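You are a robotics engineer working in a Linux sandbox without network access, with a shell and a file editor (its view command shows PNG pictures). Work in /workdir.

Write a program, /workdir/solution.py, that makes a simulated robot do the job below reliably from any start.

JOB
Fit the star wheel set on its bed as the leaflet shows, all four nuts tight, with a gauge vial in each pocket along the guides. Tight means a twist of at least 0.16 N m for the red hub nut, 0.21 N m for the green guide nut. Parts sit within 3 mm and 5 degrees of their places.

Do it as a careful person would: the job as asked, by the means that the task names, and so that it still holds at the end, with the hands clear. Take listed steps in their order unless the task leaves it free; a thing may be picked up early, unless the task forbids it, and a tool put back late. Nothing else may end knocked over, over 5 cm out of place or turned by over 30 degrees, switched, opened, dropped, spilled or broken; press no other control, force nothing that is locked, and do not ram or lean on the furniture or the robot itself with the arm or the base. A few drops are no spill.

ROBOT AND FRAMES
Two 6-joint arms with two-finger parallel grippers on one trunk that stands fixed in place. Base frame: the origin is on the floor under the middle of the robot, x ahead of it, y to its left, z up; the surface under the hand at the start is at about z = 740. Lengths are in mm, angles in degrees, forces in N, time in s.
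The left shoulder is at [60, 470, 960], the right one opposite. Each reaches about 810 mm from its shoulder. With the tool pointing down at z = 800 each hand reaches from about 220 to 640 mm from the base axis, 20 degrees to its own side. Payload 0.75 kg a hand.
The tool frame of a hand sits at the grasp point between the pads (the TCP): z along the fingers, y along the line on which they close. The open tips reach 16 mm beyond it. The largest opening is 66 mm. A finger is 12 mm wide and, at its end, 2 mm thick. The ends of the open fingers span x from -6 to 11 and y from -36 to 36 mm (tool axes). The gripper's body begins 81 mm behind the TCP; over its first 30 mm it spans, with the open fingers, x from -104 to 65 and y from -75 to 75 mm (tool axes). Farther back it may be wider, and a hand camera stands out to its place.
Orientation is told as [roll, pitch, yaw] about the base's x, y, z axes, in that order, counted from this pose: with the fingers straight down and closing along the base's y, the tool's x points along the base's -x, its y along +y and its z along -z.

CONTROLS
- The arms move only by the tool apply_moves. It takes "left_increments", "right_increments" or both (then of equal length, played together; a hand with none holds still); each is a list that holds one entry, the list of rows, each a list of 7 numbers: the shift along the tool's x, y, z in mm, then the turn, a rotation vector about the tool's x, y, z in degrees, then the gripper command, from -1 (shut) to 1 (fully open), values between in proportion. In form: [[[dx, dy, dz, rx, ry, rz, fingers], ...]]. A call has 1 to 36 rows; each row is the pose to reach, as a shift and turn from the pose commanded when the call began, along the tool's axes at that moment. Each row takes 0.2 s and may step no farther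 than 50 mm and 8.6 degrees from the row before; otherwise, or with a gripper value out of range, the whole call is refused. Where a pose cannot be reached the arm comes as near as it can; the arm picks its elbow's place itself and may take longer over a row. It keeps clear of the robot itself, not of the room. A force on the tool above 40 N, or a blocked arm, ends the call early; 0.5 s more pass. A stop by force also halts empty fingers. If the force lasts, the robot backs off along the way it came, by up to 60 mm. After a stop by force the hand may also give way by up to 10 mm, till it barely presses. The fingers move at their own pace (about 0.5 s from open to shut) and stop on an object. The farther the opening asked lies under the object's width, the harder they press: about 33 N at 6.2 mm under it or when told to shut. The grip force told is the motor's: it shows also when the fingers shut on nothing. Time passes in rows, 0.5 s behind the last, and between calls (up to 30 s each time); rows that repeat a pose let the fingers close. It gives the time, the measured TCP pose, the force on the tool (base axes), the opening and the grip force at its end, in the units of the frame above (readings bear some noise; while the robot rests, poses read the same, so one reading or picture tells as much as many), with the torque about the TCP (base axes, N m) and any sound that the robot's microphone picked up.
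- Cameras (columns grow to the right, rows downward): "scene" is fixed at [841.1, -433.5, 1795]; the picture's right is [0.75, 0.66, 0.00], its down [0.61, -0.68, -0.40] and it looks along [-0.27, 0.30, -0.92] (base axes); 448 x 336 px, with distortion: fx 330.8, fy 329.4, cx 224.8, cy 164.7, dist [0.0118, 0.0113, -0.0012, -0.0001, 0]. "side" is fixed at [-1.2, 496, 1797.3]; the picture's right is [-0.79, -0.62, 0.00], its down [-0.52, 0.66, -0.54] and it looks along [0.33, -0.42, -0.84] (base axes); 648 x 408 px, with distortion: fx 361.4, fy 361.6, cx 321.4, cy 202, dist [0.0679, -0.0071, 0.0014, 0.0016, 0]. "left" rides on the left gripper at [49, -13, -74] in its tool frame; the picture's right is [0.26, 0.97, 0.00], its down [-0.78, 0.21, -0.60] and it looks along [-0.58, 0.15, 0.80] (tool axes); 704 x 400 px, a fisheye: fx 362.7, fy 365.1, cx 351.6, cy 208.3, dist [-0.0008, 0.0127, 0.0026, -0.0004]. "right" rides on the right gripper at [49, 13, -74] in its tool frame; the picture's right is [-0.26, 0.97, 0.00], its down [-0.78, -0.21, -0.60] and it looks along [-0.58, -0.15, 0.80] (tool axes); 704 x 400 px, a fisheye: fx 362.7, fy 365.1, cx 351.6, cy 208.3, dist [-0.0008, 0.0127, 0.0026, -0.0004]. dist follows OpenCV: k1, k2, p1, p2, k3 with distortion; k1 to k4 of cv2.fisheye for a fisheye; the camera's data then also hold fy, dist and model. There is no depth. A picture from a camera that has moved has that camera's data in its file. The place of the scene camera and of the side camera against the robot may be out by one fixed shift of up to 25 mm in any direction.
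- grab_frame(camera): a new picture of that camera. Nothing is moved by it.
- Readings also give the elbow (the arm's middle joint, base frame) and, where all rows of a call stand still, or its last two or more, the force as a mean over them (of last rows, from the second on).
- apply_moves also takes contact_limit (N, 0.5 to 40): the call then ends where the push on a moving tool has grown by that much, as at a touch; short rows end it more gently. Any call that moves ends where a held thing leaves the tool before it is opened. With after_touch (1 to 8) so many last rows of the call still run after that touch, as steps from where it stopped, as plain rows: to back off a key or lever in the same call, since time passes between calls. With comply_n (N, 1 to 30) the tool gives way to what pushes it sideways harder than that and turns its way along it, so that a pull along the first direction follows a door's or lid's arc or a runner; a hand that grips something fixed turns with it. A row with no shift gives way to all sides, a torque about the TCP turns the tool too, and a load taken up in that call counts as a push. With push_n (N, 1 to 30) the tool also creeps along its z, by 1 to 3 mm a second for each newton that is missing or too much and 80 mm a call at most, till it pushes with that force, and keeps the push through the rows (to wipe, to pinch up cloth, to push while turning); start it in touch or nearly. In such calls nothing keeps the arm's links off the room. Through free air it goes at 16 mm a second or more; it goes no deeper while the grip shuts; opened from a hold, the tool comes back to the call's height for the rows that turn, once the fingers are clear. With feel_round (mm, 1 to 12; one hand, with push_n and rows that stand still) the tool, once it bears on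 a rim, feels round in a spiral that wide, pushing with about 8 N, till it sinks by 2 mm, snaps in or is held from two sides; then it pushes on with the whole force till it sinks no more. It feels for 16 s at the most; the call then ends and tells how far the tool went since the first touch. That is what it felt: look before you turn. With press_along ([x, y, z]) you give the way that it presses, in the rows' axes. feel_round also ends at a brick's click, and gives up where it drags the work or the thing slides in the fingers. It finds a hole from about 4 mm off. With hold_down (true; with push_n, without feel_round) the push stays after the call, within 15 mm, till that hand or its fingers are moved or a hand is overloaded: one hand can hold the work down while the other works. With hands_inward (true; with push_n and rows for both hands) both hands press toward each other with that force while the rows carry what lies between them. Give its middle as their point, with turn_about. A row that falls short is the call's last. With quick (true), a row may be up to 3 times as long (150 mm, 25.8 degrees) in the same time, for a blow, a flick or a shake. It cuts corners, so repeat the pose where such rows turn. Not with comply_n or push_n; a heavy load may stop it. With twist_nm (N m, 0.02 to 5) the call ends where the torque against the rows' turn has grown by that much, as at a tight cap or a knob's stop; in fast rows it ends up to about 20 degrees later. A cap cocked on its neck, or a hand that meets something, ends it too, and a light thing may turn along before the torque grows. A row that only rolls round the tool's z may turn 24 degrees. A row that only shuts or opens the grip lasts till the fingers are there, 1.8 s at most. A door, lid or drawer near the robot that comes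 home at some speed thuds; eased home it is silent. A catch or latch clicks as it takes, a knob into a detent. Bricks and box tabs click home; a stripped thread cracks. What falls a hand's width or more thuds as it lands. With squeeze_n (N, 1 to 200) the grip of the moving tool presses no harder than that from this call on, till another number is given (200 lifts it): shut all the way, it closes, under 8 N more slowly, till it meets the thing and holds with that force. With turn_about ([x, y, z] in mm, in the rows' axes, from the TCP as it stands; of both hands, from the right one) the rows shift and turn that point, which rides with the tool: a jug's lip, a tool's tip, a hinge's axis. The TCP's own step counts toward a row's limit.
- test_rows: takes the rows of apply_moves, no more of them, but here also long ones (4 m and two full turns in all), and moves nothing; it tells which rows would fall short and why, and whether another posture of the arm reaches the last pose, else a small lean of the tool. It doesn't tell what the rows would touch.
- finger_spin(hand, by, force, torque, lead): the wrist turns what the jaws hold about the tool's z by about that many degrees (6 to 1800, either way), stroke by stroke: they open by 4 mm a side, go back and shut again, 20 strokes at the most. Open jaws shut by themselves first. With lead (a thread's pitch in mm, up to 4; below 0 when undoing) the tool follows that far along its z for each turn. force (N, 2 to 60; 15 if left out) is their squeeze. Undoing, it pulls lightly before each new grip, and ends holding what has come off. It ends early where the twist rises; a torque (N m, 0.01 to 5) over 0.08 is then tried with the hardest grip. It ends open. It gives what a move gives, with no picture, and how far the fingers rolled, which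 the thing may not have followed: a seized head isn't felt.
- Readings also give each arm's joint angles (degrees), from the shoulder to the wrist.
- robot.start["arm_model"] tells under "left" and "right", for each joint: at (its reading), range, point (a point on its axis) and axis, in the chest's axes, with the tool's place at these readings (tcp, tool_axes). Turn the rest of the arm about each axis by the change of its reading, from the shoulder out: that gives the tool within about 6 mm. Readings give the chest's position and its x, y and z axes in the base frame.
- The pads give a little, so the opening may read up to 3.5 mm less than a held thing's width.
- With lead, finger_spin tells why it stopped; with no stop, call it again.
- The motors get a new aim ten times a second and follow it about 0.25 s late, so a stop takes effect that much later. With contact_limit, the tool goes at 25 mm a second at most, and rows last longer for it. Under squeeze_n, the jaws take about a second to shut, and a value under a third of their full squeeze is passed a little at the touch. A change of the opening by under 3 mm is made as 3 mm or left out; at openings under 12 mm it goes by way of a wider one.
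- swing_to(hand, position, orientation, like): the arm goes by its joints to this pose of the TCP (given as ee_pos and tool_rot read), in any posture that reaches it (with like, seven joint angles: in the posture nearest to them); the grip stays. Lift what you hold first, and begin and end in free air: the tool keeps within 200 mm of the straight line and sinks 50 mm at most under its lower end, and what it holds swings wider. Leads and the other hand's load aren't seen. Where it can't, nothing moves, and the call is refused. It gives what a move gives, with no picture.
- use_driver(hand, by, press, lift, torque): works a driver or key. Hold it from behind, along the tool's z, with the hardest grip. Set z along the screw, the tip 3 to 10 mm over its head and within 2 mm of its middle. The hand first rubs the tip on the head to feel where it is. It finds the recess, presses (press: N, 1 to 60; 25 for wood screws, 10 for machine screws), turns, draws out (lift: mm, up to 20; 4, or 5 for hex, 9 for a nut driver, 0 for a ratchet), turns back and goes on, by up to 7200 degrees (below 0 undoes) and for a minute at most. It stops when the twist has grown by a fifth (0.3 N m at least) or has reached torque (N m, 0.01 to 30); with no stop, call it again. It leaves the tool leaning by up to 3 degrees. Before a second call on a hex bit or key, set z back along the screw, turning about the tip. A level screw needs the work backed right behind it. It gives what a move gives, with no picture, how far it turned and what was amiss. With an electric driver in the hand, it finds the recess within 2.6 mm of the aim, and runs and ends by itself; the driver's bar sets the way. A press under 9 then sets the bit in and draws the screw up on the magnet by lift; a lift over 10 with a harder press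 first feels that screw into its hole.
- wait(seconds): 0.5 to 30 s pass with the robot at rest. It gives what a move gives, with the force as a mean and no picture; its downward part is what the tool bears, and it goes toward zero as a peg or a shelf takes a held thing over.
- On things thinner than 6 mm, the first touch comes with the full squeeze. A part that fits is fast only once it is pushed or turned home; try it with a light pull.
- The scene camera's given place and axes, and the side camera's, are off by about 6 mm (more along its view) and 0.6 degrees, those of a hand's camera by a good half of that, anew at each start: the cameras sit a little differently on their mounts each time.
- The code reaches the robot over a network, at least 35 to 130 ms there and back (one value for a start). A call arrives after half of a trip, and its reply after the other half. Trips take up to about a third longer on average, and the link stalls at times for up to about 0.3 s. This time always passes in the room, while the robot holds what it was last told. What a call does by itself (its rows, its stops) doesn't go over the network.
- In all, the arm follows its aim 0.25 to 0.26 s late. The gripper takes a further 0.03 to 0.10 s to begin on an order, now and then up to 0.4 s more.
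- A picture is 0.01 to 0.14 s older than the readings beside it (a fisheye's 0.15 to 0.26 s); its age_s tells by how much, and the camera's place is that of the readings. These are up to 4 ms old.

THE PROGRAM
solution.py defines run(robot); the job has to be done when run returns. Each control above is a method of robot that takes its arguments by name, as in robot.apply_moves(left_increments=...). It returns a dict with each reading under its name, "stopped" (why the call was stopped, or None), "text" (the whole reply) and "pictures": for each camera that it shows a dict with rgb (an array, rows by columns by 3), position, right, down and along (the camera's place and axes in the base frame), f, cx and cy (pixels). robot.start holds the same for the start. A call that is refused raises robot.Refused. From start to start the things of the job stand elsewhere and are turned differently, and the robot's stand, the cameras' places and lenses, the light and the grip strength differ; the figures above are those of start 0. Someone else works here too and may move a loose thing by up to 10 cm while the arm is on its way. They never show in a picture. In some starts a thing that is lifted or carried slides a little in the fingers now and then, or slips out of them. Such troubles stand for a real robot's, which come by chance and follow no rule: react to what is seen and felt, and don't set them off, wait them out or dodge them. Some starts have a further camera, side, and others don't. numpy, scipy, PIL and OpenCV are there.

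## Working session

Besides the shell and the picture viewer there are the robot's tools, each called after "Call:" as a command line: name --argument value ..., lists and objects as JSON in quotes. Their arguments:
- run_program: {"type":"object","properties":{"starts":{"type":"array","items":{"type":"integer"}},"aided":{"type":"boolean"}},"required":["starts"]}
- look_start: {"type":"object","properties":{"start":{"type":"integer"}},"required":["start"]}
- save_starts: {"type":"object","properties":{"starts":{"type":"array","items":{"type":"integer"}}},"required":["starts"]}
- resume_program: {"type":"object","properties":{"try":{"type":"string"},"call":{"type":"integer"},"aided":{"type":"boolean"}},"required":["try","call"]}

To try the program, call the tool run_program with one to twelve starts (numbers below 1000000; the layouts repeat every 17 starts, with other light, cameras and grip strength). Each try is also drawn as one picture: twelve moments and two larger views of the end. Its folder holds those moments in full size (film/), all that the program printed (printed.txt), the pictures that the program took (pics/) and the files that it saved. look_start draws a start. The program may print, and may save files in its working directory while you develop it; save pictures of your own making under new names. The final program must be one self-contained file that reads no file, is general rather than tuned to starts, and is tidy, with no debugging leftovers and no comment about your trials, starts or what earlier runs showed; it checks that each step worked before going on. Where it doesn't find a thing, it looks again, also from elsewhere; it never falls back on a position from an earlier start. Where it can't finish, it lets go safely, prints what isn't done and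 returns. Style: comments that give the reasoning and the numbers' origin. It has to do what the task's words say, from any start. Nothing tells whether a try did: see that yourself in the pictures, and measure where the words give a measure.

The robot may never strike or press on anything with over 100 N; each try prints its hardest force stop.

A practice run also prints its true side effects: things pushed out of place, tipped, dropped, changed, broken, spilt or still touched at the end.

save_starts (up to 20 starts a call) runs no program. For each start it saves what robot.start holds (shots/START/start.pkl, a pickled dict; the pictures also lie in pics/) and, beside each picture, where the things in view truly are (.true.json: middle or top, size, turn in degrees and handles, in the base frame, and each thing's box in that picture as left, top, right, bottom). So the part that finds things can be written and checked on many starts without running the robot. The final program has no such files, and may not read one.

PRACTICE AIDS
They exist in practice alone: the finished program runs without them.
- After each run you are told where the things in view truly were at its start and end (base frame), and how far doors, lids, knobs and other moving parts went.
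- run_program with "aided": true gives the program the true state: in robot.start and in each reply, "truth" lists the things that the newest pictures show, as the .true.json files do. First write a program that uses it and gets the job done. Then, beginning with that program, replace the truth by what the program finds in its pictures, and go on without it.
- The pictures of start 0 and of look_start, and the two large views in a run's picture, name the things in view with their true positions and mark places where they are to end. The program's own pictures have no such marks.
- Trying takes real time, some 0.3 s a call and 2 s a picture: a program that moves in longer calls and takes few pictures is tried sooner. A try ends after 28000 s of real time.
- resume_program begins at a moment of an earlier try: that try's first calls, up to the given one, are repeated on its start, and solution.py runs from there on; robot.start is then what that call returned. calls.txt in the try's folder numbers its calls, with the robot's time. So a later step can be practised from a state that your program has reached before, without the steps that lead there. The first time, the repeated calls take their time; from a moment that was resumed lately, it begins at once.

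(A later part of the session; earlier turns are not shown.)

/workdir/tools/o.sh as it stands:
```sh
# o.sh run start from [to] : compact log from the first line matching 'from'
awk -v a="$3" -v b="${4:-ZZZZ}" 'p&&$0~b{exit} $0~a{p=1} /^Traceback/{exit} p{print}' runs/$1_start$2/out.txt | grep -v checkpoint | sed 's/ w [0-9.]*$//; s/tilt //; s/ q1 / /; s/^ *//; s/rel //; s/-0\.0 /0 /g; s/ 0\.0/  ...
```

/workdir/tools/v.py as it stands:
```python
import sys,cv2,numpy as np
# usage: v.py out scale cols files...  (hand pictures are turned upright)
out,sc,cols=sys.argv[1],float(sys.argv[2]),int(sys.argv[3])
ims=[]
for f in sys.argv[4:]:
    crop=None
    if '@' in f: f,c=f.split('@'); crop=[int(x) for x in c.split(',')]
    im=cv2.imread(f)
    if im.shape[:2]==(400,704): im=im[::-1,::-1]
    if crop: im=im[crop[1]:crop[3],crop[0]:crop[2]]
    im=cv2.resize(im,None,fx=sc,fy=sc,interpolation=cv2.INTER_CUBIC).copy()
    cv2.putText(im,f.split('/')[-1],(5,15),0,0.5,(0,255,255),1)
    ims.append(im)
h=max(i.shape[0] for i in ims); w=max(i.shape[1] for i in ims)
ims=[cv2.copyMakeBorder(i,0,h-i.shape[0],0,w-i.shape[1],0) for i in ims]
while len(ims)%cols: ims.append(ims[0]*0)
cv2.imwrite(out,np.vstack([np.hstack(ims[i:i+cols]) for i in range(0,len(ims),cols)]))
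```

```bash
cd /workdir && grep -n "TROUBLE 311" -B8 -A10 runs/039_start37/out.txt | cut -c1-260; grep -h "left the tool" runs/*/out.txt | grep STOP | wc -l; grep -l "left the tool" runs/*/out.txt
```

```text
190-     n304 rel [2.3 -0.7 14.6] tilt [-0.9 0.3] lag -0.19 q1 69.1 f [7.7 6.7 1.6] w 17.8
191-     n305 rel [2.3 -0.4 14.5] tilt [-0.3 -0.1] lag -0.05 q1 69.3 f [3.0 3.0 4.4] w 17.8
192-   look 307 bed 0.48 n133 x1 [-0.4 0.3 0.2 -0.0 0.1 -0.1] | wheel 0.81 n218 x1 | guide 0.78 n502 x1 | spacer* 0.78 n117 x1 [0.8 -0.1 -0.0 -0.0 -0.1 -0.0]
193-       > rel [3.4 -0.7 14.0] tilt [-0.5 0.0] top 14.0
194-     n308 rel [2.7 -0.8 14.7] tilt [-1.5 0.1] lag -3.14 q1 68.8 f [29.0 18.3 -10.2] w 17.8
195-   look 310 bed 0.49 n134 x2 [-0.5 0.0 0.2 -0.0 0.1 -0.1] | wheel 0.80 n222 x1 | guide 0.78 n496 x1 | spacer* 0.79 n119 x1 [0.5 -0.1 -0.0 -0.1 0.0 -0.0]
196-       > rel [3.5 -0.8 14.8] tilt [-1.5 0.2] top 14.8
197-  STOP 311 stopped in row 4 (right hand): the held thing left the tool; the commanded pose is now the measured one
198:TROUBLE 311 the right arm was stopped: stopped in row 4 (right hand): the held thing left the tool; the commanded pose is now the measured one
199-   look 320 bed 0.59 n390 x1 [-0.4 -0.6 0.0 -0.0 0.1 0.0] | wheel 0.85 n186 x3 | guide 0.83 n476 x7 | spacer 0.87 n72 x2 [-0.4 0.4 -0.7 -0.0 -0.0 0.0] | spacer 0.78 n96 x9 [-0.5 0.4 -4.2 0.0 -0.1 0.0]
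200-  INSPECT [-0.3 0.3 -0.7 -0.0 -0.0]
201-  SEATED t437 the middle spacer ([651.0, 30.0, 780.0], [774.0, 786.0], -38.0, 0)
202-checkpoint s4 321
203-   look 324 bed 0.67 n333 x1 [-0.1 0.3 1.0 0.0 -0.1 0.0] | spacer 0.75 n106 x0 [0.2 0.7 -0.0 0.0 -0.0 -0.0] | spacer 0.80 n98 x0 [0.5 0.8 -0.1 0.0 -0.0 -0.0] | redN 0.93 n81 x0 [0.6 -0.0 0.1 0.0 0.0 0.5] | redN 0.92 n83 x3 [0.6 -0.2 0.1 0.0 0.0 -14.8] | re
204-TAKE n324 t443 spacer cost 7.1 p0.0 r (319,-272) L8 a-1 h0 t0 c0.0 q[20, 132, -3, 18] -> r (344,43) L8 a-1 h0 t0 c0.0 q[57, 56, -2, 57]
205-   look 329 spacer 0.83 n151 x0 [0.3 -0.2 -0.1 0.0 -0.0 0.0]
206-   look 332 spacer 0.76 n193 x1 [0.3 0.4 0.4 0.0 0.0 0.0]
207-   look 339 spacer* 0.65 n210 x2 [1.4 -0.4 -0.2 -0.1 -2.5 0.0]
208-  hold err [-0.9 0.3 -0.0] [0.2 2.8 -0.3] w 18.2 truth ([321.0, -269.0, 850.0], [844.0, 856.0], 37.0, 0)
9
runs/017_start0/out.txt
runs/027_start2/out.txt
runs/030_start2/out.txt
runs/031_start2/out.txt
runs/039_start37/out.txt
runs/041_start55/out.txt
runs/041_start56/out.txt
```

```bash
cd /workdir && sh tools/o.sh 041 55 "THREAD.*middle spacer" "THREAD.*left spacer" | cut -c1-210 | head -60
```

```text
THREAD n243 t336 the middle spacer entry 38.0 l (705,29) L64 a-1 h28 t8 c9.1 q[71, 37, -7, 8]
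n245 [6.1 -0.4 125.3] [-12.0 -0.1] lag -0.50 62.1 f [-6.9 5.5 1.9]
n246 [2.0 0.6 74.5] [-8.7 0] lag -0.64 66.3 f [-5.9 2.6 1.0]
TROUBLE 247 the right arm cannot go there: it found no way there; nothing moved
look 253 spacer* 0.69 n156 x0 [0.8 0.1 -0.5 0.1 0.2 0]
look 262 bed 0.79 n612 x1 [0.7 0.1 -0.1 0 -0.1 0] | spacer 0.82 n111 x0 [-2.2 -2.1 4.0 0 0 0] | vial 0.74 n154 x0 [0.9 -1.3 -1.9 0 0 0] | vial 0.79 n119 x0 [1.3 -1.9 -2.3 0 0 0] | greenN 0.78 n141 x0 [-3.6 0.3 
TAKE n262 t367 spacer cost 13.0 p2.2 l (452,-43) L58 a-44 h0 t0 c1.1 q[62, 67, -77, 46] -> l (705,29) L66 a-5 h33 t8 c9.8 q[70, 39, -48, 7]
look 267 spacer 0.74 n124 x1 [0.7 0.4 -0.3 0 -0.1 0]
look 270 spacer 0.65 n152 x2 [-0.1 0.3 0.3 0 -0.3 0]
look 276 spacer* 0.69 n157 x2 [1.2 0.5 0.8 0 -2.2 0]
hold err [0 -0.3 -0.8] [0 2.1 0.1] w 18.5 truth ([450.0, -43.0, 851.0], [845.0, 857.0], 76.0, 1)
THREAD n276 t386 the middle spacer entry 38.0 l (705,29) L64 a-1 h28 t8 c9.1 q[71, 37, -8, 8]
n278 [4.8 2.5 123.8] [-12.0 0] lag -0.15 61.8 f [-7.6 4.9 1.4]
n279 [0.9 2.3 76.5] [-8.5 0.1] lag -0.11 65.8 f [0.7 -1.3 0.8]
look 285 bed 0.67 n242 x1 [-0.3 -0.6 -0.2 -0.1 0.1 0] | guide 0.87 n229 x1 | bed none | spacer# 0.55 n49 x0 [0.1 1.2 0.4 0 0.2 0] | spacer# 0.52 n52 x0 [-0.4 0.5 0.8 0.1 1.7 0] | spacer# 0.52 n51 x0 [-0.2 -1.0 
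TROUBLE 285 the middle spacer has shifted in the fingers
look 292 spacer* 0.57 n159 x9 [-0.6 -0.2 -3.1 -0.8 -11.3 0] | spacer* 0.54 n108 x6 [8.0 0 -1.4 -0.7 -11.7 0] | spacer* 0.54 n108 x9 [8.9 0 -0.4 -0.7 -18.7 0] | spacer* 0.55 n106 x4 [6.8 0 -2.3 -0.6 -4.9 0] | sp
look 301 bed 0.79 n620 x1 [0.3 0.3 -0.5 0.1 0 0] | spacer 0.81 n110 x0 [-1.9 -2.3 4.3 0 0 0] | vial 0.75 n155 x0 [0.5 -0.8 -1.4 0 0 0] | vial 0.76 n121 x0 [1.3 -1.9 -2.2 0 0 0] | greenN 0.81 n142 x0 [-3.7 0.3 3
TAKE n301 t426 spacer cost 13.9 p2.8 l (457,-45) L58 a-44 h0 t0 c1.1 q[63, 65, -76, 46] -> l (705,29) L66 a-2 h33 t8 c10.0 q[70, 40, -18, 5]
look 306 spacer 0.71 n123 x1 [0.1 0.5 -0.4 0 -0.1 0]
look 309 spacer 0.65 n149 x1 [-0.1 0.2 0.2 0 -0.3 0]
look 318 spacer* 0.78 n154 x4 [2.3 0.5 -0.2 -0.2 3.5 0]
hold err [-1.1 -0.3 -1.2] [0 -3.8 0.1] w 18.5 truth ([454.0, -45.0, 853.0], [847.0, 859.0], 77.0, 0)
THREAD n318 t447 the middle spacer entry 38.0 l (705,29) L62 a-1 h33 t0 c7.2 q[71, 35, -4, 12]
n320 [6.9 1.3 125.2] [-4.1 -0.1] lag -0.87 63.4 f [-7.5 4.8 1.3]
n321 [-1.0 -0.3 69.1] [0 0] lag -0.25 66.7 f [-2.2 2.6 1.8]
TROUBLE 322 the right arm cannot go there: it found no way there; nothing moved
look 328 spacer* 0.74 n107 x1 [2.2 0.2 -0.6 -0.1 0 0]
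look 337 bed 0.77 n623 x1 [0.3 0.4 -0.3 0.1 -0.1 0] | spacer 0.78 n110 x1 [-3.1 -2.5 5.3 0 0 0] | vial 0.75 n154 x0 [0.3 -0.5 -1.0 0 0 0] | vial 0.76 n122 x0 [0.8 -1.2 -1.8 0 0 0] | greenN 0.77 n138 x0 [-3.7 0.
TAKE n337 t477 spacer cost 15.1 p2.3 l (459,-47) L54 a-32 h0 t0 c1.4 q[58, 73, -83, 32] -> l (705,29) L66 a1 h33 t12 c11.5 q[70, 40, 32, 5]
look 342 spacer 0.70 n127 x1 [0.2 0.5 -0.2 0.1 -0.1 0]
look 345 spacer 0.65 n153 x1 [-0.6 -0.2 0.3 0.1 -0.3 0]
look 356 spacer* 0.69 n161 x1 [1.5 0.3 0.4 0.1 -2.1 0]
hold err [-1.0 -0.2 -0.1] [-0.2 2.0 0] w 18.9 truth ([457.0, -46.0, 854.0], [848.0, 860.0], 77.0, 0)
THREAD n356 t501 the middle spacer entry 38.0 l (705,29) L64 a-5 h28 t12 c10.6 q[71, 38, -34, 9]
n358 [6.9 -0.6 124.3] [-15.6 -0.3] lag -0.89 62.1 f [-7.1 2.7 1.7]
n359 [0.2 -0.6 64.9] [-11.7 0] lag -1.27 66.5 f [-4.5 1.2 1.7]
look 365 bed 0.64 n234 x1 [-0.6 -0.3 -0.3 -0.1 0.1 0] | guide 0.89 n199 x1 | bed 0.54 n46 x1 [-0.5 -0.4 -0.6 0 0.1 0] | spacer# 0.68 n57 x1 [0.2 1.8 -1.4 0.1 1.2 0] | spacer* 0.66 n160 x1 [0.6 0.1 0 -0.1 0.1 0]
> [0.2 0.6 64.2] [-10.4 0.2] top 64.2 TRUE [-1.6 -0.3 63.0] 9
n366 [-1.5 -1.4 44.4] [-11.2 -0.4] lag -1.03 68.0 f [1.4 -1.7 1.0]
look 370 bed 0.56 n218 x1 [0 0 0.2 0 -0.1 0] | guide 0.90 n229 x1 | bed 0.63 n141 x1 [-0.5 0.3 0.2 0 0 0] | guide 0.93 n22 x0 | spacer# 0.58 n64 x1 [0 -0.8 0.9 0 0 0] | spacer# 0.62 n63 x0 [0.5 1.9 -0.5 0.2 2.2
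> [-1.3 -1.5 42.6] [-11.3 -0.1] top 42.6 TRUE [-3.3 -2.9 42.0] 10
n371 [-2.3 -0.7 36.5] [-12.0 -0.1] lag -0.09 68.5 f [-3.3 -0.1 3.6]
n372 [-0.1 0.2 33.2] [-12.1 0] lag -0.42 69.7 f [-3.4 -0.1 4.4]
look 376 bed 0.57 n181 x1 [0 -0.1 0.2 0 0 0] | guide 0.83 n217 x1 | bed 0.69 n122 x3 [-1.0 0.4 0.4 0 -0.1 0] | guide 0.84 n174 x1 | spacer# 0.65 n58 x1 [-0.2 2.6 -1.8 0.1 0.3 0] | spacer* 0.61 n160 x1 [1.0 0 -0
> [0.6 0.7 32.5] [-12.1 0.1] top 32.5 TRUE [-1.6 -0.3 32.0] 11
n377 [0.2 0.2 32.0] [-12.3 -0.1] lag -3.15 69.7 f [10.8 -4.7 -6.7]
look 381 bed 0.58 n179 x0 [0 0.1 -0.1 0 0 0] | wheel 0.86 n18 x1 | guide 0.81 n225 x0 | bed 0.71 n125 x0 [-0.3 0.1 0 0 0 0] | guide 0.83 n172 x0 | spacer# 0.66 n61 x1 [0 2.5 -2.1 0.1 0.6 0] | spacer* 0.59 n159 
> [0.1 0.2 32.7] [-12.2 -0.1] top 32.7 TRUE [-2.4 -0.9 33.0] 11
n382 [-0.2 -0.2 34.1] [-12.0 0.3] lag -2.87 69.4 f [2.2 -1.8 -2.5]
look 386 bed 0.59 n200 x0 [0 0.1 -0.1 0 0 0] | wheel 0.90 n23 x0 | guide 0.83 n248 x1 | bed 0.70 n131 x1 [0.1 -0.3 0 0 0 0] | guide 0.90 n140 x1 | spacer# 0.64 n60 x1 [0.2 2.4 -2.1 0.1 0.7 0] | spacer* 0.62 n15
> [-0.1 0 35.1] [-12.0 0.1] top 35.1 TRUE [-2.4 -0.9 35.0] 11
n387 [0 0 32.0] [-12.1 0.1] lag -0.40 69.8 f [-2.9 0.2 4.4]
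look 391 bed 0.58 n190 x1 [0.1 0 0.2 0 0 0] | wheel 0.93 n26 x0 | guide 0.83 n229 x1 | bed 0.71 n119 x0 [-0.2 0.2 0 0 0 0] | guide 0.83 n188 x0 | spacer# 0.70 n59 x1 [0 0.6 0.1 0.1 0.3 0] | spacer* 0.61 n160 x2
> [0.4 0 31.7] [-12.4 0.1] top 31.7 TRUE [-1.0 -1.0 31.0] 11
n392 [0.4 0.1 30.4] [-12.3 -0.2] lag -0.46 70.1 f [-0.1 -0.7 3.7]
look 396 bed 0.54 n197 x1 [0 0.2 -0.3 0 0 0] | wheel 0.81 n32 x1 | guide 0.80 n230 x1 | bed 0.68 n120 x0 [-0.1 0 0.2 0 0 0] | guide 0.85 n199 x0 | spacer# 0.69 n59 x0 [0.1 1.4 -1.1 0 0.2 0] | spacer* 0.62 n160 
> [0.6 0.1 29.8] [-12.3 -0.2] top 29.8 TRUE [-1.0 -1.0 30.0] 11
LET GO
look 403 bed 0.61 n391 x1 [-0.1 0.2 -0.2 -0.1 0.1 0] | wheel 0.82 n142 x6 | guide 0.80 n451 x2 | spacer 0.76 n95 x1 [-1.0 -0.5 0.5 0 -0.1 0] | spacer 0.75 n95 x7 [-1.0 -0.5 -3.3 0 -0.1 0]
```

```bash
cd /workdir && grep "look 285\|look 292" runs/041_start55/out.txt | cut -c1-1500; grep "look 286" runs/041_start59/out.txt | cut -c1-1500; ls runs/041_start55/s028* runs/041_start59/s028*; python tools/v.py /tmp/a.png 1.0 2 runs/041_start55/s0283.jpg runs/041_start55/s0285.jpg runs/041_start59/s0284.jpg runs/041_start59/s0286.jpg
```

```text
   look 285 bed 0.67 n242 x1 [-0.3 -0.6 -0.2 -0.1 0.1 -0.0] | guide 0.87 n229 x1 | bed none | spacer# 0.55 n49 x0 [0.1 1.2 0.4 0.0 0.2 0.0] | spacer# 0.52 n52 x0 [-0.4 0.5 0.8 0.1 1.7 0.0] | spacer# 0.52 n51 x0 [-0.2 -1.0 1.9 0.2 -2.8 0.0] | spacer# 0.45 n55 x1 [2.0 4.7 -2.4 -0.2 -0.5 0.0] | spacer# 0.53 n53 x2 [-0.4 -2.8 3.2 0.2 -8.0 0.0] | spacer# 0.47 n54 x1 [1.3 5.6 -3.8 -0.2 1.3 0.0] | spacer# 0.53 n26 x2 [-5.1 -1.7 2.6 0.2 0.4 0.0] | spacer# 0.47 n52 x2 [-0.5 5.7 -4.7 -0.2 5.1 0.0] | spacer* 0.58 n157 x11 [0.5 -0.2 -2.6 0.4 -11.4 0.0]
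   look 292 spacer* 0.57 n159 x9 [-0.6 -0.2 -3.1 -0.8 -11.3 0.0] | spacer* 0.54 n108 x6 [8.0 0.0 -1.4 -0.7 -11.7 0.0] | spacer* 0.54 n108 x9 [8.9 0.0 -0.4 -0.7 -18.7 0.0] | spacer* 0.55 n106 x4 [6.8 0.0 -2.3 -0.6 -4.9 0.0] | spacer* 0.35 n161 x7 [7.8 -0.0 -2.0 0.1 -15.8 0.0] | spacer* 0.69 n157 x3 [5.9 0.1 -1.2 -0.1 -10.2 0.0] | spacer* 0.28 n205 x4 [3.9 -0.1 4.6 -1.0 1.8 0.0] | spacer* 0.69 n159 x2 [4.2 0.1 -2.2 -0.1 -0.3 0.0]
   look 2850 bed 0.79 n75 x1 [-0.2 -1.6 -0.7 -0.1 0.0 -0.0]
   look 2853 bed 0.58 n36 x0 [0.1 -0.4 -0.2 -0.0 0.0 -0.0]
   look 2856 bed 0.65 n390 x4 [1.0 -1.4 -1.7 -0.1 -0.1 -0.0]
   look 2859 bed 0.67 n278 x0 [-0.0 -0.2 -0.4 0.0 0.1 0.0]
   look 286 bed 0.60 n424 x6 [1.0 1.0 1.0 0.1 -0.0 0.1] | wheel 0.87 n211 x3 [0.5 1.1 -0.8 -0.1 0.1 0.1] | guide 0.80 n463 x2 | bed 0.46 n33 x1 [-0.2 0.5 -0.8 0.1 0.0 0.0] | spacer# 0.54 n39 x0 [0.1 1.5 0.1 -0.0 0.3 0.0] | spacer# 0.49 n39 x1 [-0.7 -0.3 2.2 -0.2 -1.8 0.0] | spacer# 0.44 n39 x1 [0.5 1.8 1.5 -0.2 0.2 0.0] | spacer# 0.46 n41 x1 [-1.2 -0.4 2.3 -0.1 1.3 0.0] | spacer# 0.53 n32 x0 [-0.6 -0.7 0.2 0.1 -0.2 0.0] | spacer# 0.39 n40 x1 [-2.0 -0.6 2.7 -0.0 5.2 0.0] | spacer# 0.52 n27 x0 [-1.7 -0.1 -0.2 0.1 1.4 0.0] | spacer# 0.57 n41 x2 [-1.2 3.9 0.3 0.1 -5.1 0.0] | spacer* 0.78 n155 x65 [-1.9 0.1 -2.5 -1.1 29.4 0.0]
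runs/041_start55/s0283.jpg
runs/041_start55/s0285.jpg
runs/041_start59/s0284.jpg
runs/041_start59/s0286.jpg
```

View /tmp/a.png

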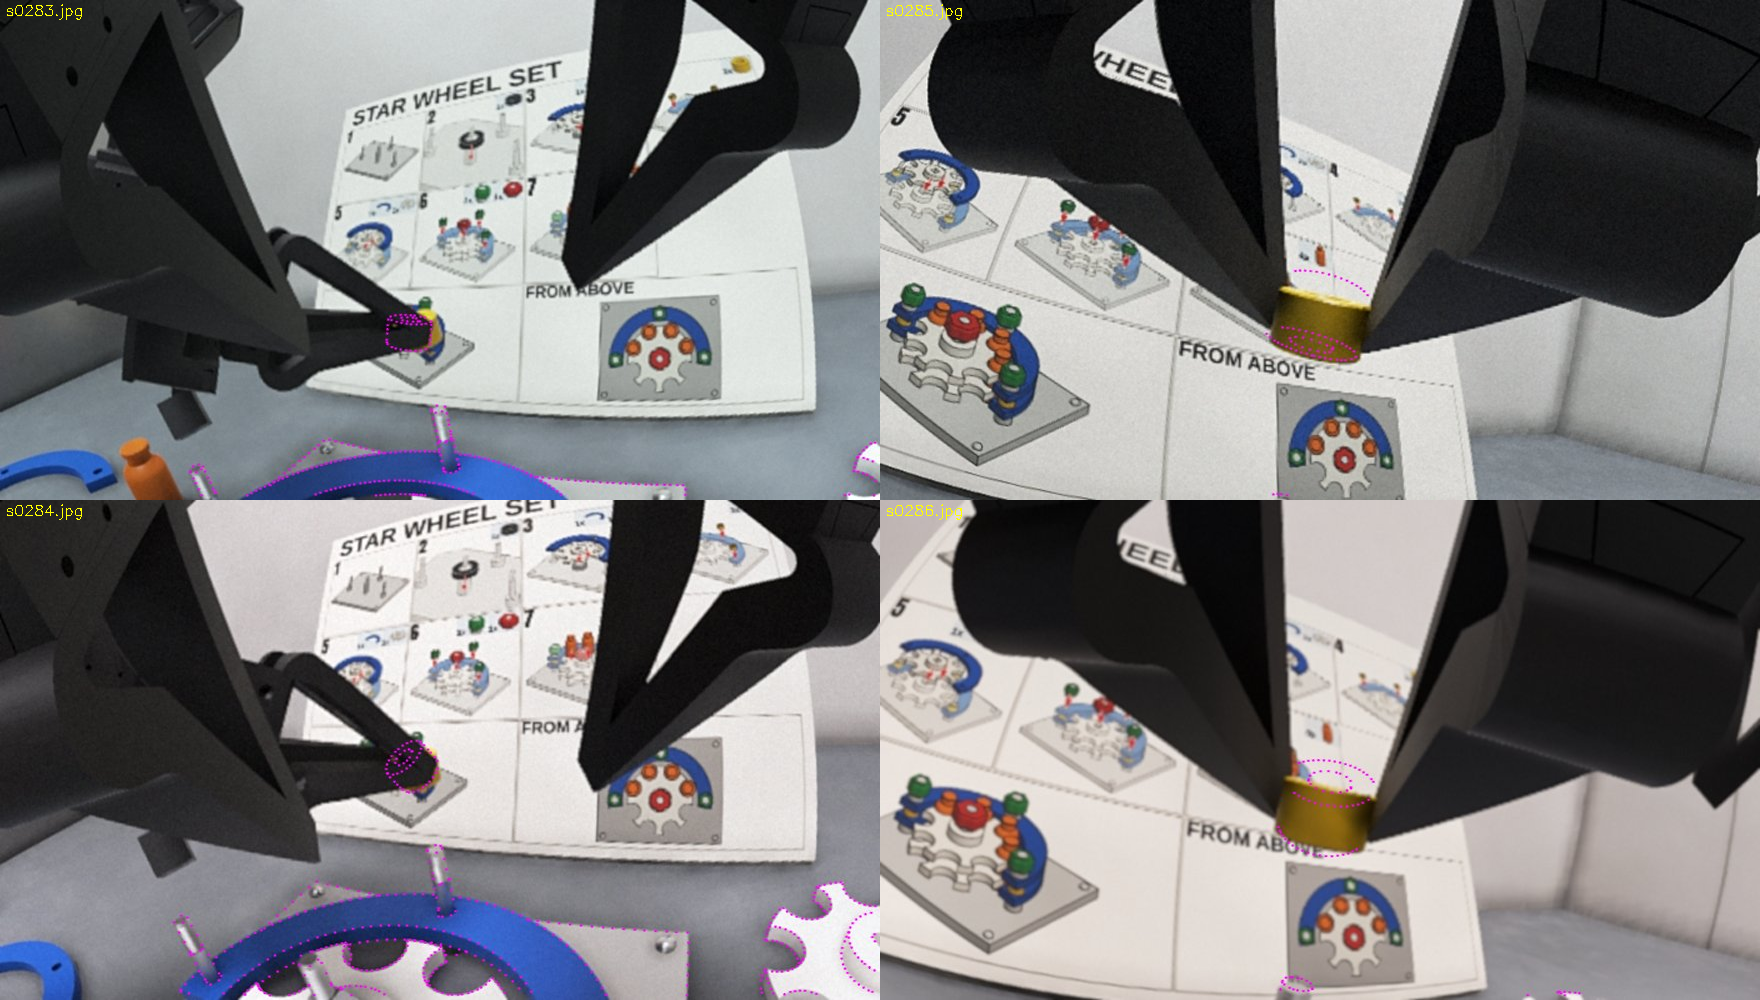

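```bash
cd /workdir && sh tools/o.sh 041 56 "THREAD.*vial at 67.5" "SEATED" | cut -c1-330 | sed 's/bed [^|]*| //; s/\(guide\|wheel\|spacer\|greenN\|redN\|collar\) [^|]*| //g' | head -50
```

```text
THREAD n1557 t2682 the vial at 67.5 degrees entry 44.0 l (584,87) L25 a-2 h0 t0 c0.0 q[53, 54, -1, 46]
n1559 [7.6 1.9 137.7] [-3.8 -0.2] lag -0.99 44.9 f [-6.4 5.8 -1.7]
n1560 [0.5 0.1 89.0] [0.1 0.1] lag -0.88 48.8 f [2.0 -0.2 0.3]
look 1562 vial 0.63 n125 x4 | vial 0.63 n16 x0 [-0.7 -0.3 1.2 0 0 0] | vial* 0.65 n321 x0 [-0.7 -0.1 0.8 0 0.1 0]
> [0.1 -0.2 88.4] [0.3 0.1] top 88.4 TRUE [0 -1.0 88.0] 1
n1563 [-3.2 -0.1 50.0] [0.3 0.1] lag -0.55 49.4 f [1.6 -1.0 1.5]
look 1565 vial 0.72 n57 x0 | vial 0.46 n24 x0 [0.7 0.2 -1.1 0 0 0] | gui
> [-3.2 -0.4 49.6] [0.2 -0.1] top 49.6 TRUE [-2.8 -0.7 49.0] 1
n1566 [-2.6 -0.9 38.2] [0.2 0] lag -0.61 50.3 f [-5.5 3.0 0.3]
look 1568 vial* 0.56 n311 x0 [-0.2 0 0.5 0 -0.1 0]
> [-2.3 -0.5 37.9] [-0.1 0] top 37.9 TRUE [-2.2 -1.5 37.0] 1
n1569 [-0.5 -0.1 20.2] [0 0.1] lag -0.70 52.1 f [-1.1 0.5 2.6]
look 1571 vial 0.47 n30 x0 | vial* 0.52 n280 x0 [-0.6 0 0.4 0 0.2 0]
> [-0.7 -0.1 19.8] [0.2 0] top 19.8 TRUE [0 -1.0 19.0] 1
n1572 [-2.0 0.2 1.8] [0.3 -0.1] lag -0.53 53.3 f [-0.8 -0.4 1.3]
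look 1574 vial 0.69 n114 x19 [-1.1 0.9 0 -0.2 -0.3 0] | greenN 0.60 n69 x1 [-2.1 -1.7 1.0 0 0
TROUBLE 1574 the vial at 67.5 degrees has shifted in the fingers
look 1581 vial* 0.68 n319 x0 [0.2 -0.1 0.1 -0.1 -0.1 0]
look 1590 vial 0.80 n169 x0 [0.1 -0.5 0.2 0 0 0]
TAKE n1590 t2729 vial cost 0.1 p0.1 l (318,10) L26 a1 h0 t0 c0.0 q[32, 98, 2, 22] -> l (584,87) L26 a-2 h0 t0 c0.0 q[53, 56, -1, 44]
look 1595 vial 0.76 n188 x1 [-0.6 0.5 0.9 0 0 0]
look 1598 vial 0.79 n273 x1 [-0.3 -0.1 0.9 -0.1 -0.2 0]
STOP 1604 stopped in row 10 (left hand): the held thing left the tool; the commanded pose is now the measured one
TROUBLE 1604 the left arm was stopped: stopped in row 10 (left hand): the held thing left the tool; the commanded pose is now the measured one
look 1612 LOSE vial | NEW vial [315.4 9.6] -0 [317.0, 8.0, 771.0]
look 1615 vial 0.80 n168 x0 [-0.1 0.1 0.4 0 0 0]
TAKE n1615 t2758 vial cost 0.7 p0.3 l (315,10) L32 a-11 h0 t0 c0.4 q[31, 103, -25, 14] -> l (585,87) L32 a1 h0 t0 c0.1 q[49, 65, 2, 32]
look 1620 vial 0.79 n176 x1 [-0.2 1.3 0.8 0 0.1 0]
look 1623 vial 0.78 n271 x1 [-0.3 0.4 0.9 -0.1 -0.1 0]
look 1633 vial* 0.70 n312 x0 [0.1 -0.2 0.9 -0.1 -0.7 0]
hold err [0.1 0.1 -0.5] [0 0.9 0] w 18.5 truth ([318.0, 7.0, 879.0], [847.0, 910.0], 121.0, 1)
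THREAD n1633 t2778 the vial at 67.5 degrees entry 44.0 l (585,87) L31 a-2 h0 t0 c0.1 q[50, 63, -1, 34]
n1635 [3.3 2.4 136.7] [-3.7 -0.4] lag 07 38.4 f [-6.0 4.3 -2.2]
n1636 [-1.2 -0.5 92.2] [0.1 0.1] lag -0.27 42.8 f [-5.6 4.9 -2.4]
look 1638 vial 0.71 n124 x3 [1.0 1.3 1.2 -0.2 0 0] | vial* 0.61 n309 x0 [-0.5 -0.1 0.6 0 -0.1 0]
> [-0.2 -1.1 92.3] [0.1 0.1] top 92.3 TRUE [-0.8 -1.6 92.0] 1
n1639 [-2.6 2.1 51.4] [0.3 0.1] lag -0.63 45.0 f [1.8 -0.9 1.6]
look 1641 vial 0.77 n113 x0 [0.2 1.1 1.0 -0.1 0 0] | vial 0.51 n40 x0 | guide 0.62 n54 x0
> [-3.2 2.7 49.8] [0.3 0] top 49.8 TRUE [-2.5 2.2 49.0] 1
n1642 [-2.0 -0.2 39.2] [0.2 0] lag -0.67 46.1 f [0.4 -2.0 0.7]
look 1644 vial 0.70 n54 x1 | vial 0.48 n19 x0 | vial* 0.54 n301 x4 [-0.6 0 0.1 
> [-3.3 -0.7 39.1] [2.0 0.1] top 39.1 TRUE [-2.2 -1.4 38.0] 1
n1645 [-3.1 -0.8 30.9] [0.5 0.2] lag -3.22 45.6 f [6.2 -5.3 -1.0]
look 1647 vial 0.68 n16 x0 | gui
> [-1.6 -0.9 30.6] [-1.6 0.1] top 30.6 TRUE [-2.2 -1.4 30.0] 0
n1648 [-1.2 -0.2 13.0] [-0.1 -0.3] lag -0.38 48.3 f [-5.9 3.6 0.8]
look 1650 vial 0.69 n49 x2 [-1.3 0.1 1.2 -0.1 -0.1 0] | guide 0.76 n140 x
> [-1.2 -0.1 13.0] [-0.2 -0.4] top 13.0 TRUE [-1.4 -0.8 13.0] 1
n1651 [2.4 -0.3 2.4] [-0.6 -0.2] lag -0.32 49.8 f [0.3 -0.2 0.8]
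look 1653 vial 0.56 n109 x4 [-2.4 -0.8 2.2 0.1 -0.1 0] | vial* 0.48 n228 x0 [-0.6 -0.1 0.5 0 0 0] | vi
```

```bash
cd /workdir && python tools/v.py /tmp/a.png 1.0 2 runs/041_start56/s1565.jpg runs/041_start56/s1571.jpg runs/041_start56/s1574.jpg runs/041_start56/s1581.jpg; grep "look 1574" runs/041_start56/out.txt | cut -c1-1200; grep "TROUBLE 1733" -B12 -A6 runs/041_start56/out.txt | cut -c1-200 | sed 's/bed [^|]*| //; s/\(guide\|wheel\|spacer\|greenN\|redN\|collar\) [^|]*| //g'; grep "TROUBLE 1720" -B8 -A4 runs/041_start55/out.txt | cut -c1-200 | sed 's/bed [^|]*| //; s/\(guide\|wheel\|spacer\|greenN\|redN\|collar\) [^|]*| //g'
```

```text
   look 1574 bed 0.82 n138 x1 [-0.1 0.2 0.1 0.0 0.1 0.0] | wheel 0.75 n35 x3 | vial 0.69 n114 x19 [-1.1 0.9 0.0 -0.2 -0.3 0.0] | redN 0.60 n104 x6 | greenN 0.71 n310 x8 [-0.7 0.1 1.3 0.1 0.0 -0.0] | wheel 0.66 n474 x23 | greenN 0.65 n176 x0 [-1.1 -1.3 0.8 0.0 -0.0 -0.1] | spacer 0.63 n15 x0 [1.0 2.2 1.2 0.0 0.0 -0.0] | greenN 0.60 n69 x1 [-2.1 -1.7 1.0 -0.0 0.0 -0.0] | guide 0.64 n165 x3 | guide 0.56 n30 x0 | vial* 0.43 n224 x0 [-0.9 -0.1 0.7 0.0 0.1 0.0] | vial* 0.44 n223 x1 [-5.7 -0.6 1.8 -0.3 4.0 -0.0] | vial* 0.44 n224 x1 [0.9 -0.8 1.6 -0.5 -2.9 0.0] | vial* 0.44 n223 x4 [-12.3 -0.6 2.9 -0.3 10.8 -0.0] | vial* 0.44 n224 x5 [8.6 -0.8 2.2 -0.5 -10.8 0.0] | vial* 0.32 n256 x1 [-0.4 -0.1 -2.5 -0.0 2.0 -0.0] | vial* 0.33 n218 x5 [13.4 -0.4 2.6 -0.3 -11.9 0.0] | vial* 0.34 n221 x3 [10.4 0.2 -3.9 0.2 -8.7 0.0]
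     n1699 rel [-2.2 -0.3 32.0] tilt [0.7 0.0] lag -0.67 q1 47.0 f [-4.9 4.2 0.5] w 18.5
   look 1701 vial 0.66 n36 x1 | vial 0.56 n26 x1 [1.4 0.6 -1.6 -0.0 -0.0 0.0] | whe
       > rel [-3.0 -0.6 31.9] tilt [1.9 0.1] top 31.9 TRUE [-1.5 -0.7 31.0] 3
     n1702 rel [-0.8 -0.4 15.3] tilt [0.1 -0.2] lag -0.56 q1 47.6 f [1.4 -0.7 0.1] w 18.5
   look 1704 vial 0.58 n38 x1 [-2.0 -0.3 2.0 -0.0 0.0 0.0] | space
TROUBLE 1704 the vial at 67.5 degrees has shifted in the fingers
   look 1711 vial* 0.66 n314 x0 [-0.1 -0.0 -0.2 -0.1 0.1 0.0]
   look 1720 vial 0.80 n172 x0 [0.2 -0.4 0.4 -0.0 -0.0 0.0]
TAKE n1720 t2897 vial cost 2.4 p1.2 l (316,8) L18 a-17 h0 t0 c0.3 q[35, 89, -8, 37] -> l (584,87) L18 a-2 h0 t0 c0.9 q[60, 38, 0, 61]
   look 1725 vial 0.76 n196 x0 [-0.4 0.3 0.9 -0.0 -0.0 0.0]
   look 1728 vial 0.76 n282 x1 [-0.3 0.3 0.9 -0.1 -0.1 0.0]
  STOP 1733 stopped in row 6 (left hand): the held thing left the tool; the commanded pose is now the measured one
TROUBLE 1733 the left arm was stopped: stopped in row 6 (left hand): the held thing left the tool; the commanded pose is now the measured one
   look 1742 LOSE vial | NEW vial [311.3 3.7] 0 [313.0, 3.0, 771.0]
   look 1745 vial 0.80 n167 x0 [-0.2 0.6 0.3 -0.0 0.0 -0.0]
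TAKE n1745 t2925 vial cost 1.9 p0.7 l (311,4) L38 a-41 h0 t0 c0.8 q[35, 98, -56, 33] -> l (585,87) L38 a-21 h0 t0 c0.4 q[48, 68, -29, 29]
   look 1750 vial 0.83 n182 x0 [-0.1 1.1 0.8 -0.0 0.1 -0.0]
   look 1753 vial 0.76 n260 x1 [0.1 0.6 1.0 -0.2 0.1 0.0]
   look 1762 vial* 0.66 n303 x1 [0.6 0.4 0.6 0.5 -1.3 -0.0]
   look 1692 greenN 0.69 n266 x2 [0.6 0.4 1.1 0.0 -0.1 0.
TROUBLE 1692 the vial at 67.5 degrees has shifted in the fingers
   look 1697 vial* 0.57 n312 x0 [0.3 0.0 -0.2 0.1 -0.1 0.0]
   look 1706 vial 0.76 n171 x0 [-0.5 -0.4 0.3 0.0 -0.0 0.0]
TAKE n1706 t2881 vial cost 0.3 p0.2 l (613,197) L32 a-4 h0 t0 c0.0 q[44, 77, -2, 27] -> l (639,82) L32 a1 h0 t0 c0.1 q[62, 39, 4, 47]
   look 1711 vial 0.77 n185 x0 [-0.3 0.1 0.4 -0.0 -0.0 0.0]
   look 1714 vial 0.72 n271 x1 [0.2 0.3 0.4 0.0 -0.2 0.0]
  STOP 1720 stopped in row 10 (left hand): the held thing left the tool; the commanded pose is now the measured one
TROUBLE 1720 the left arm was stopped: stopped in row 10 (left hand): the held thing left the tool; the commanded pose is now the measured one
   look 1728 LOSE vial | bed 0.75 n490 x2 [1.1 -0.6 -1.4 -0.0 0.0 0.1]
   look 1731 vial 0.86 n141 x0 [1.4 0.3 -0.3 0.0 0.0 -0.0]
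   look 1734 vial 0.85 n135 x0 [0.3 1.0 -3.7 -0.0 0.0 -0.0]
   look 1737 bed 0.72 n290 x1 [0.1 -0.5 -0.7 0.0 0.1 0.1]
```

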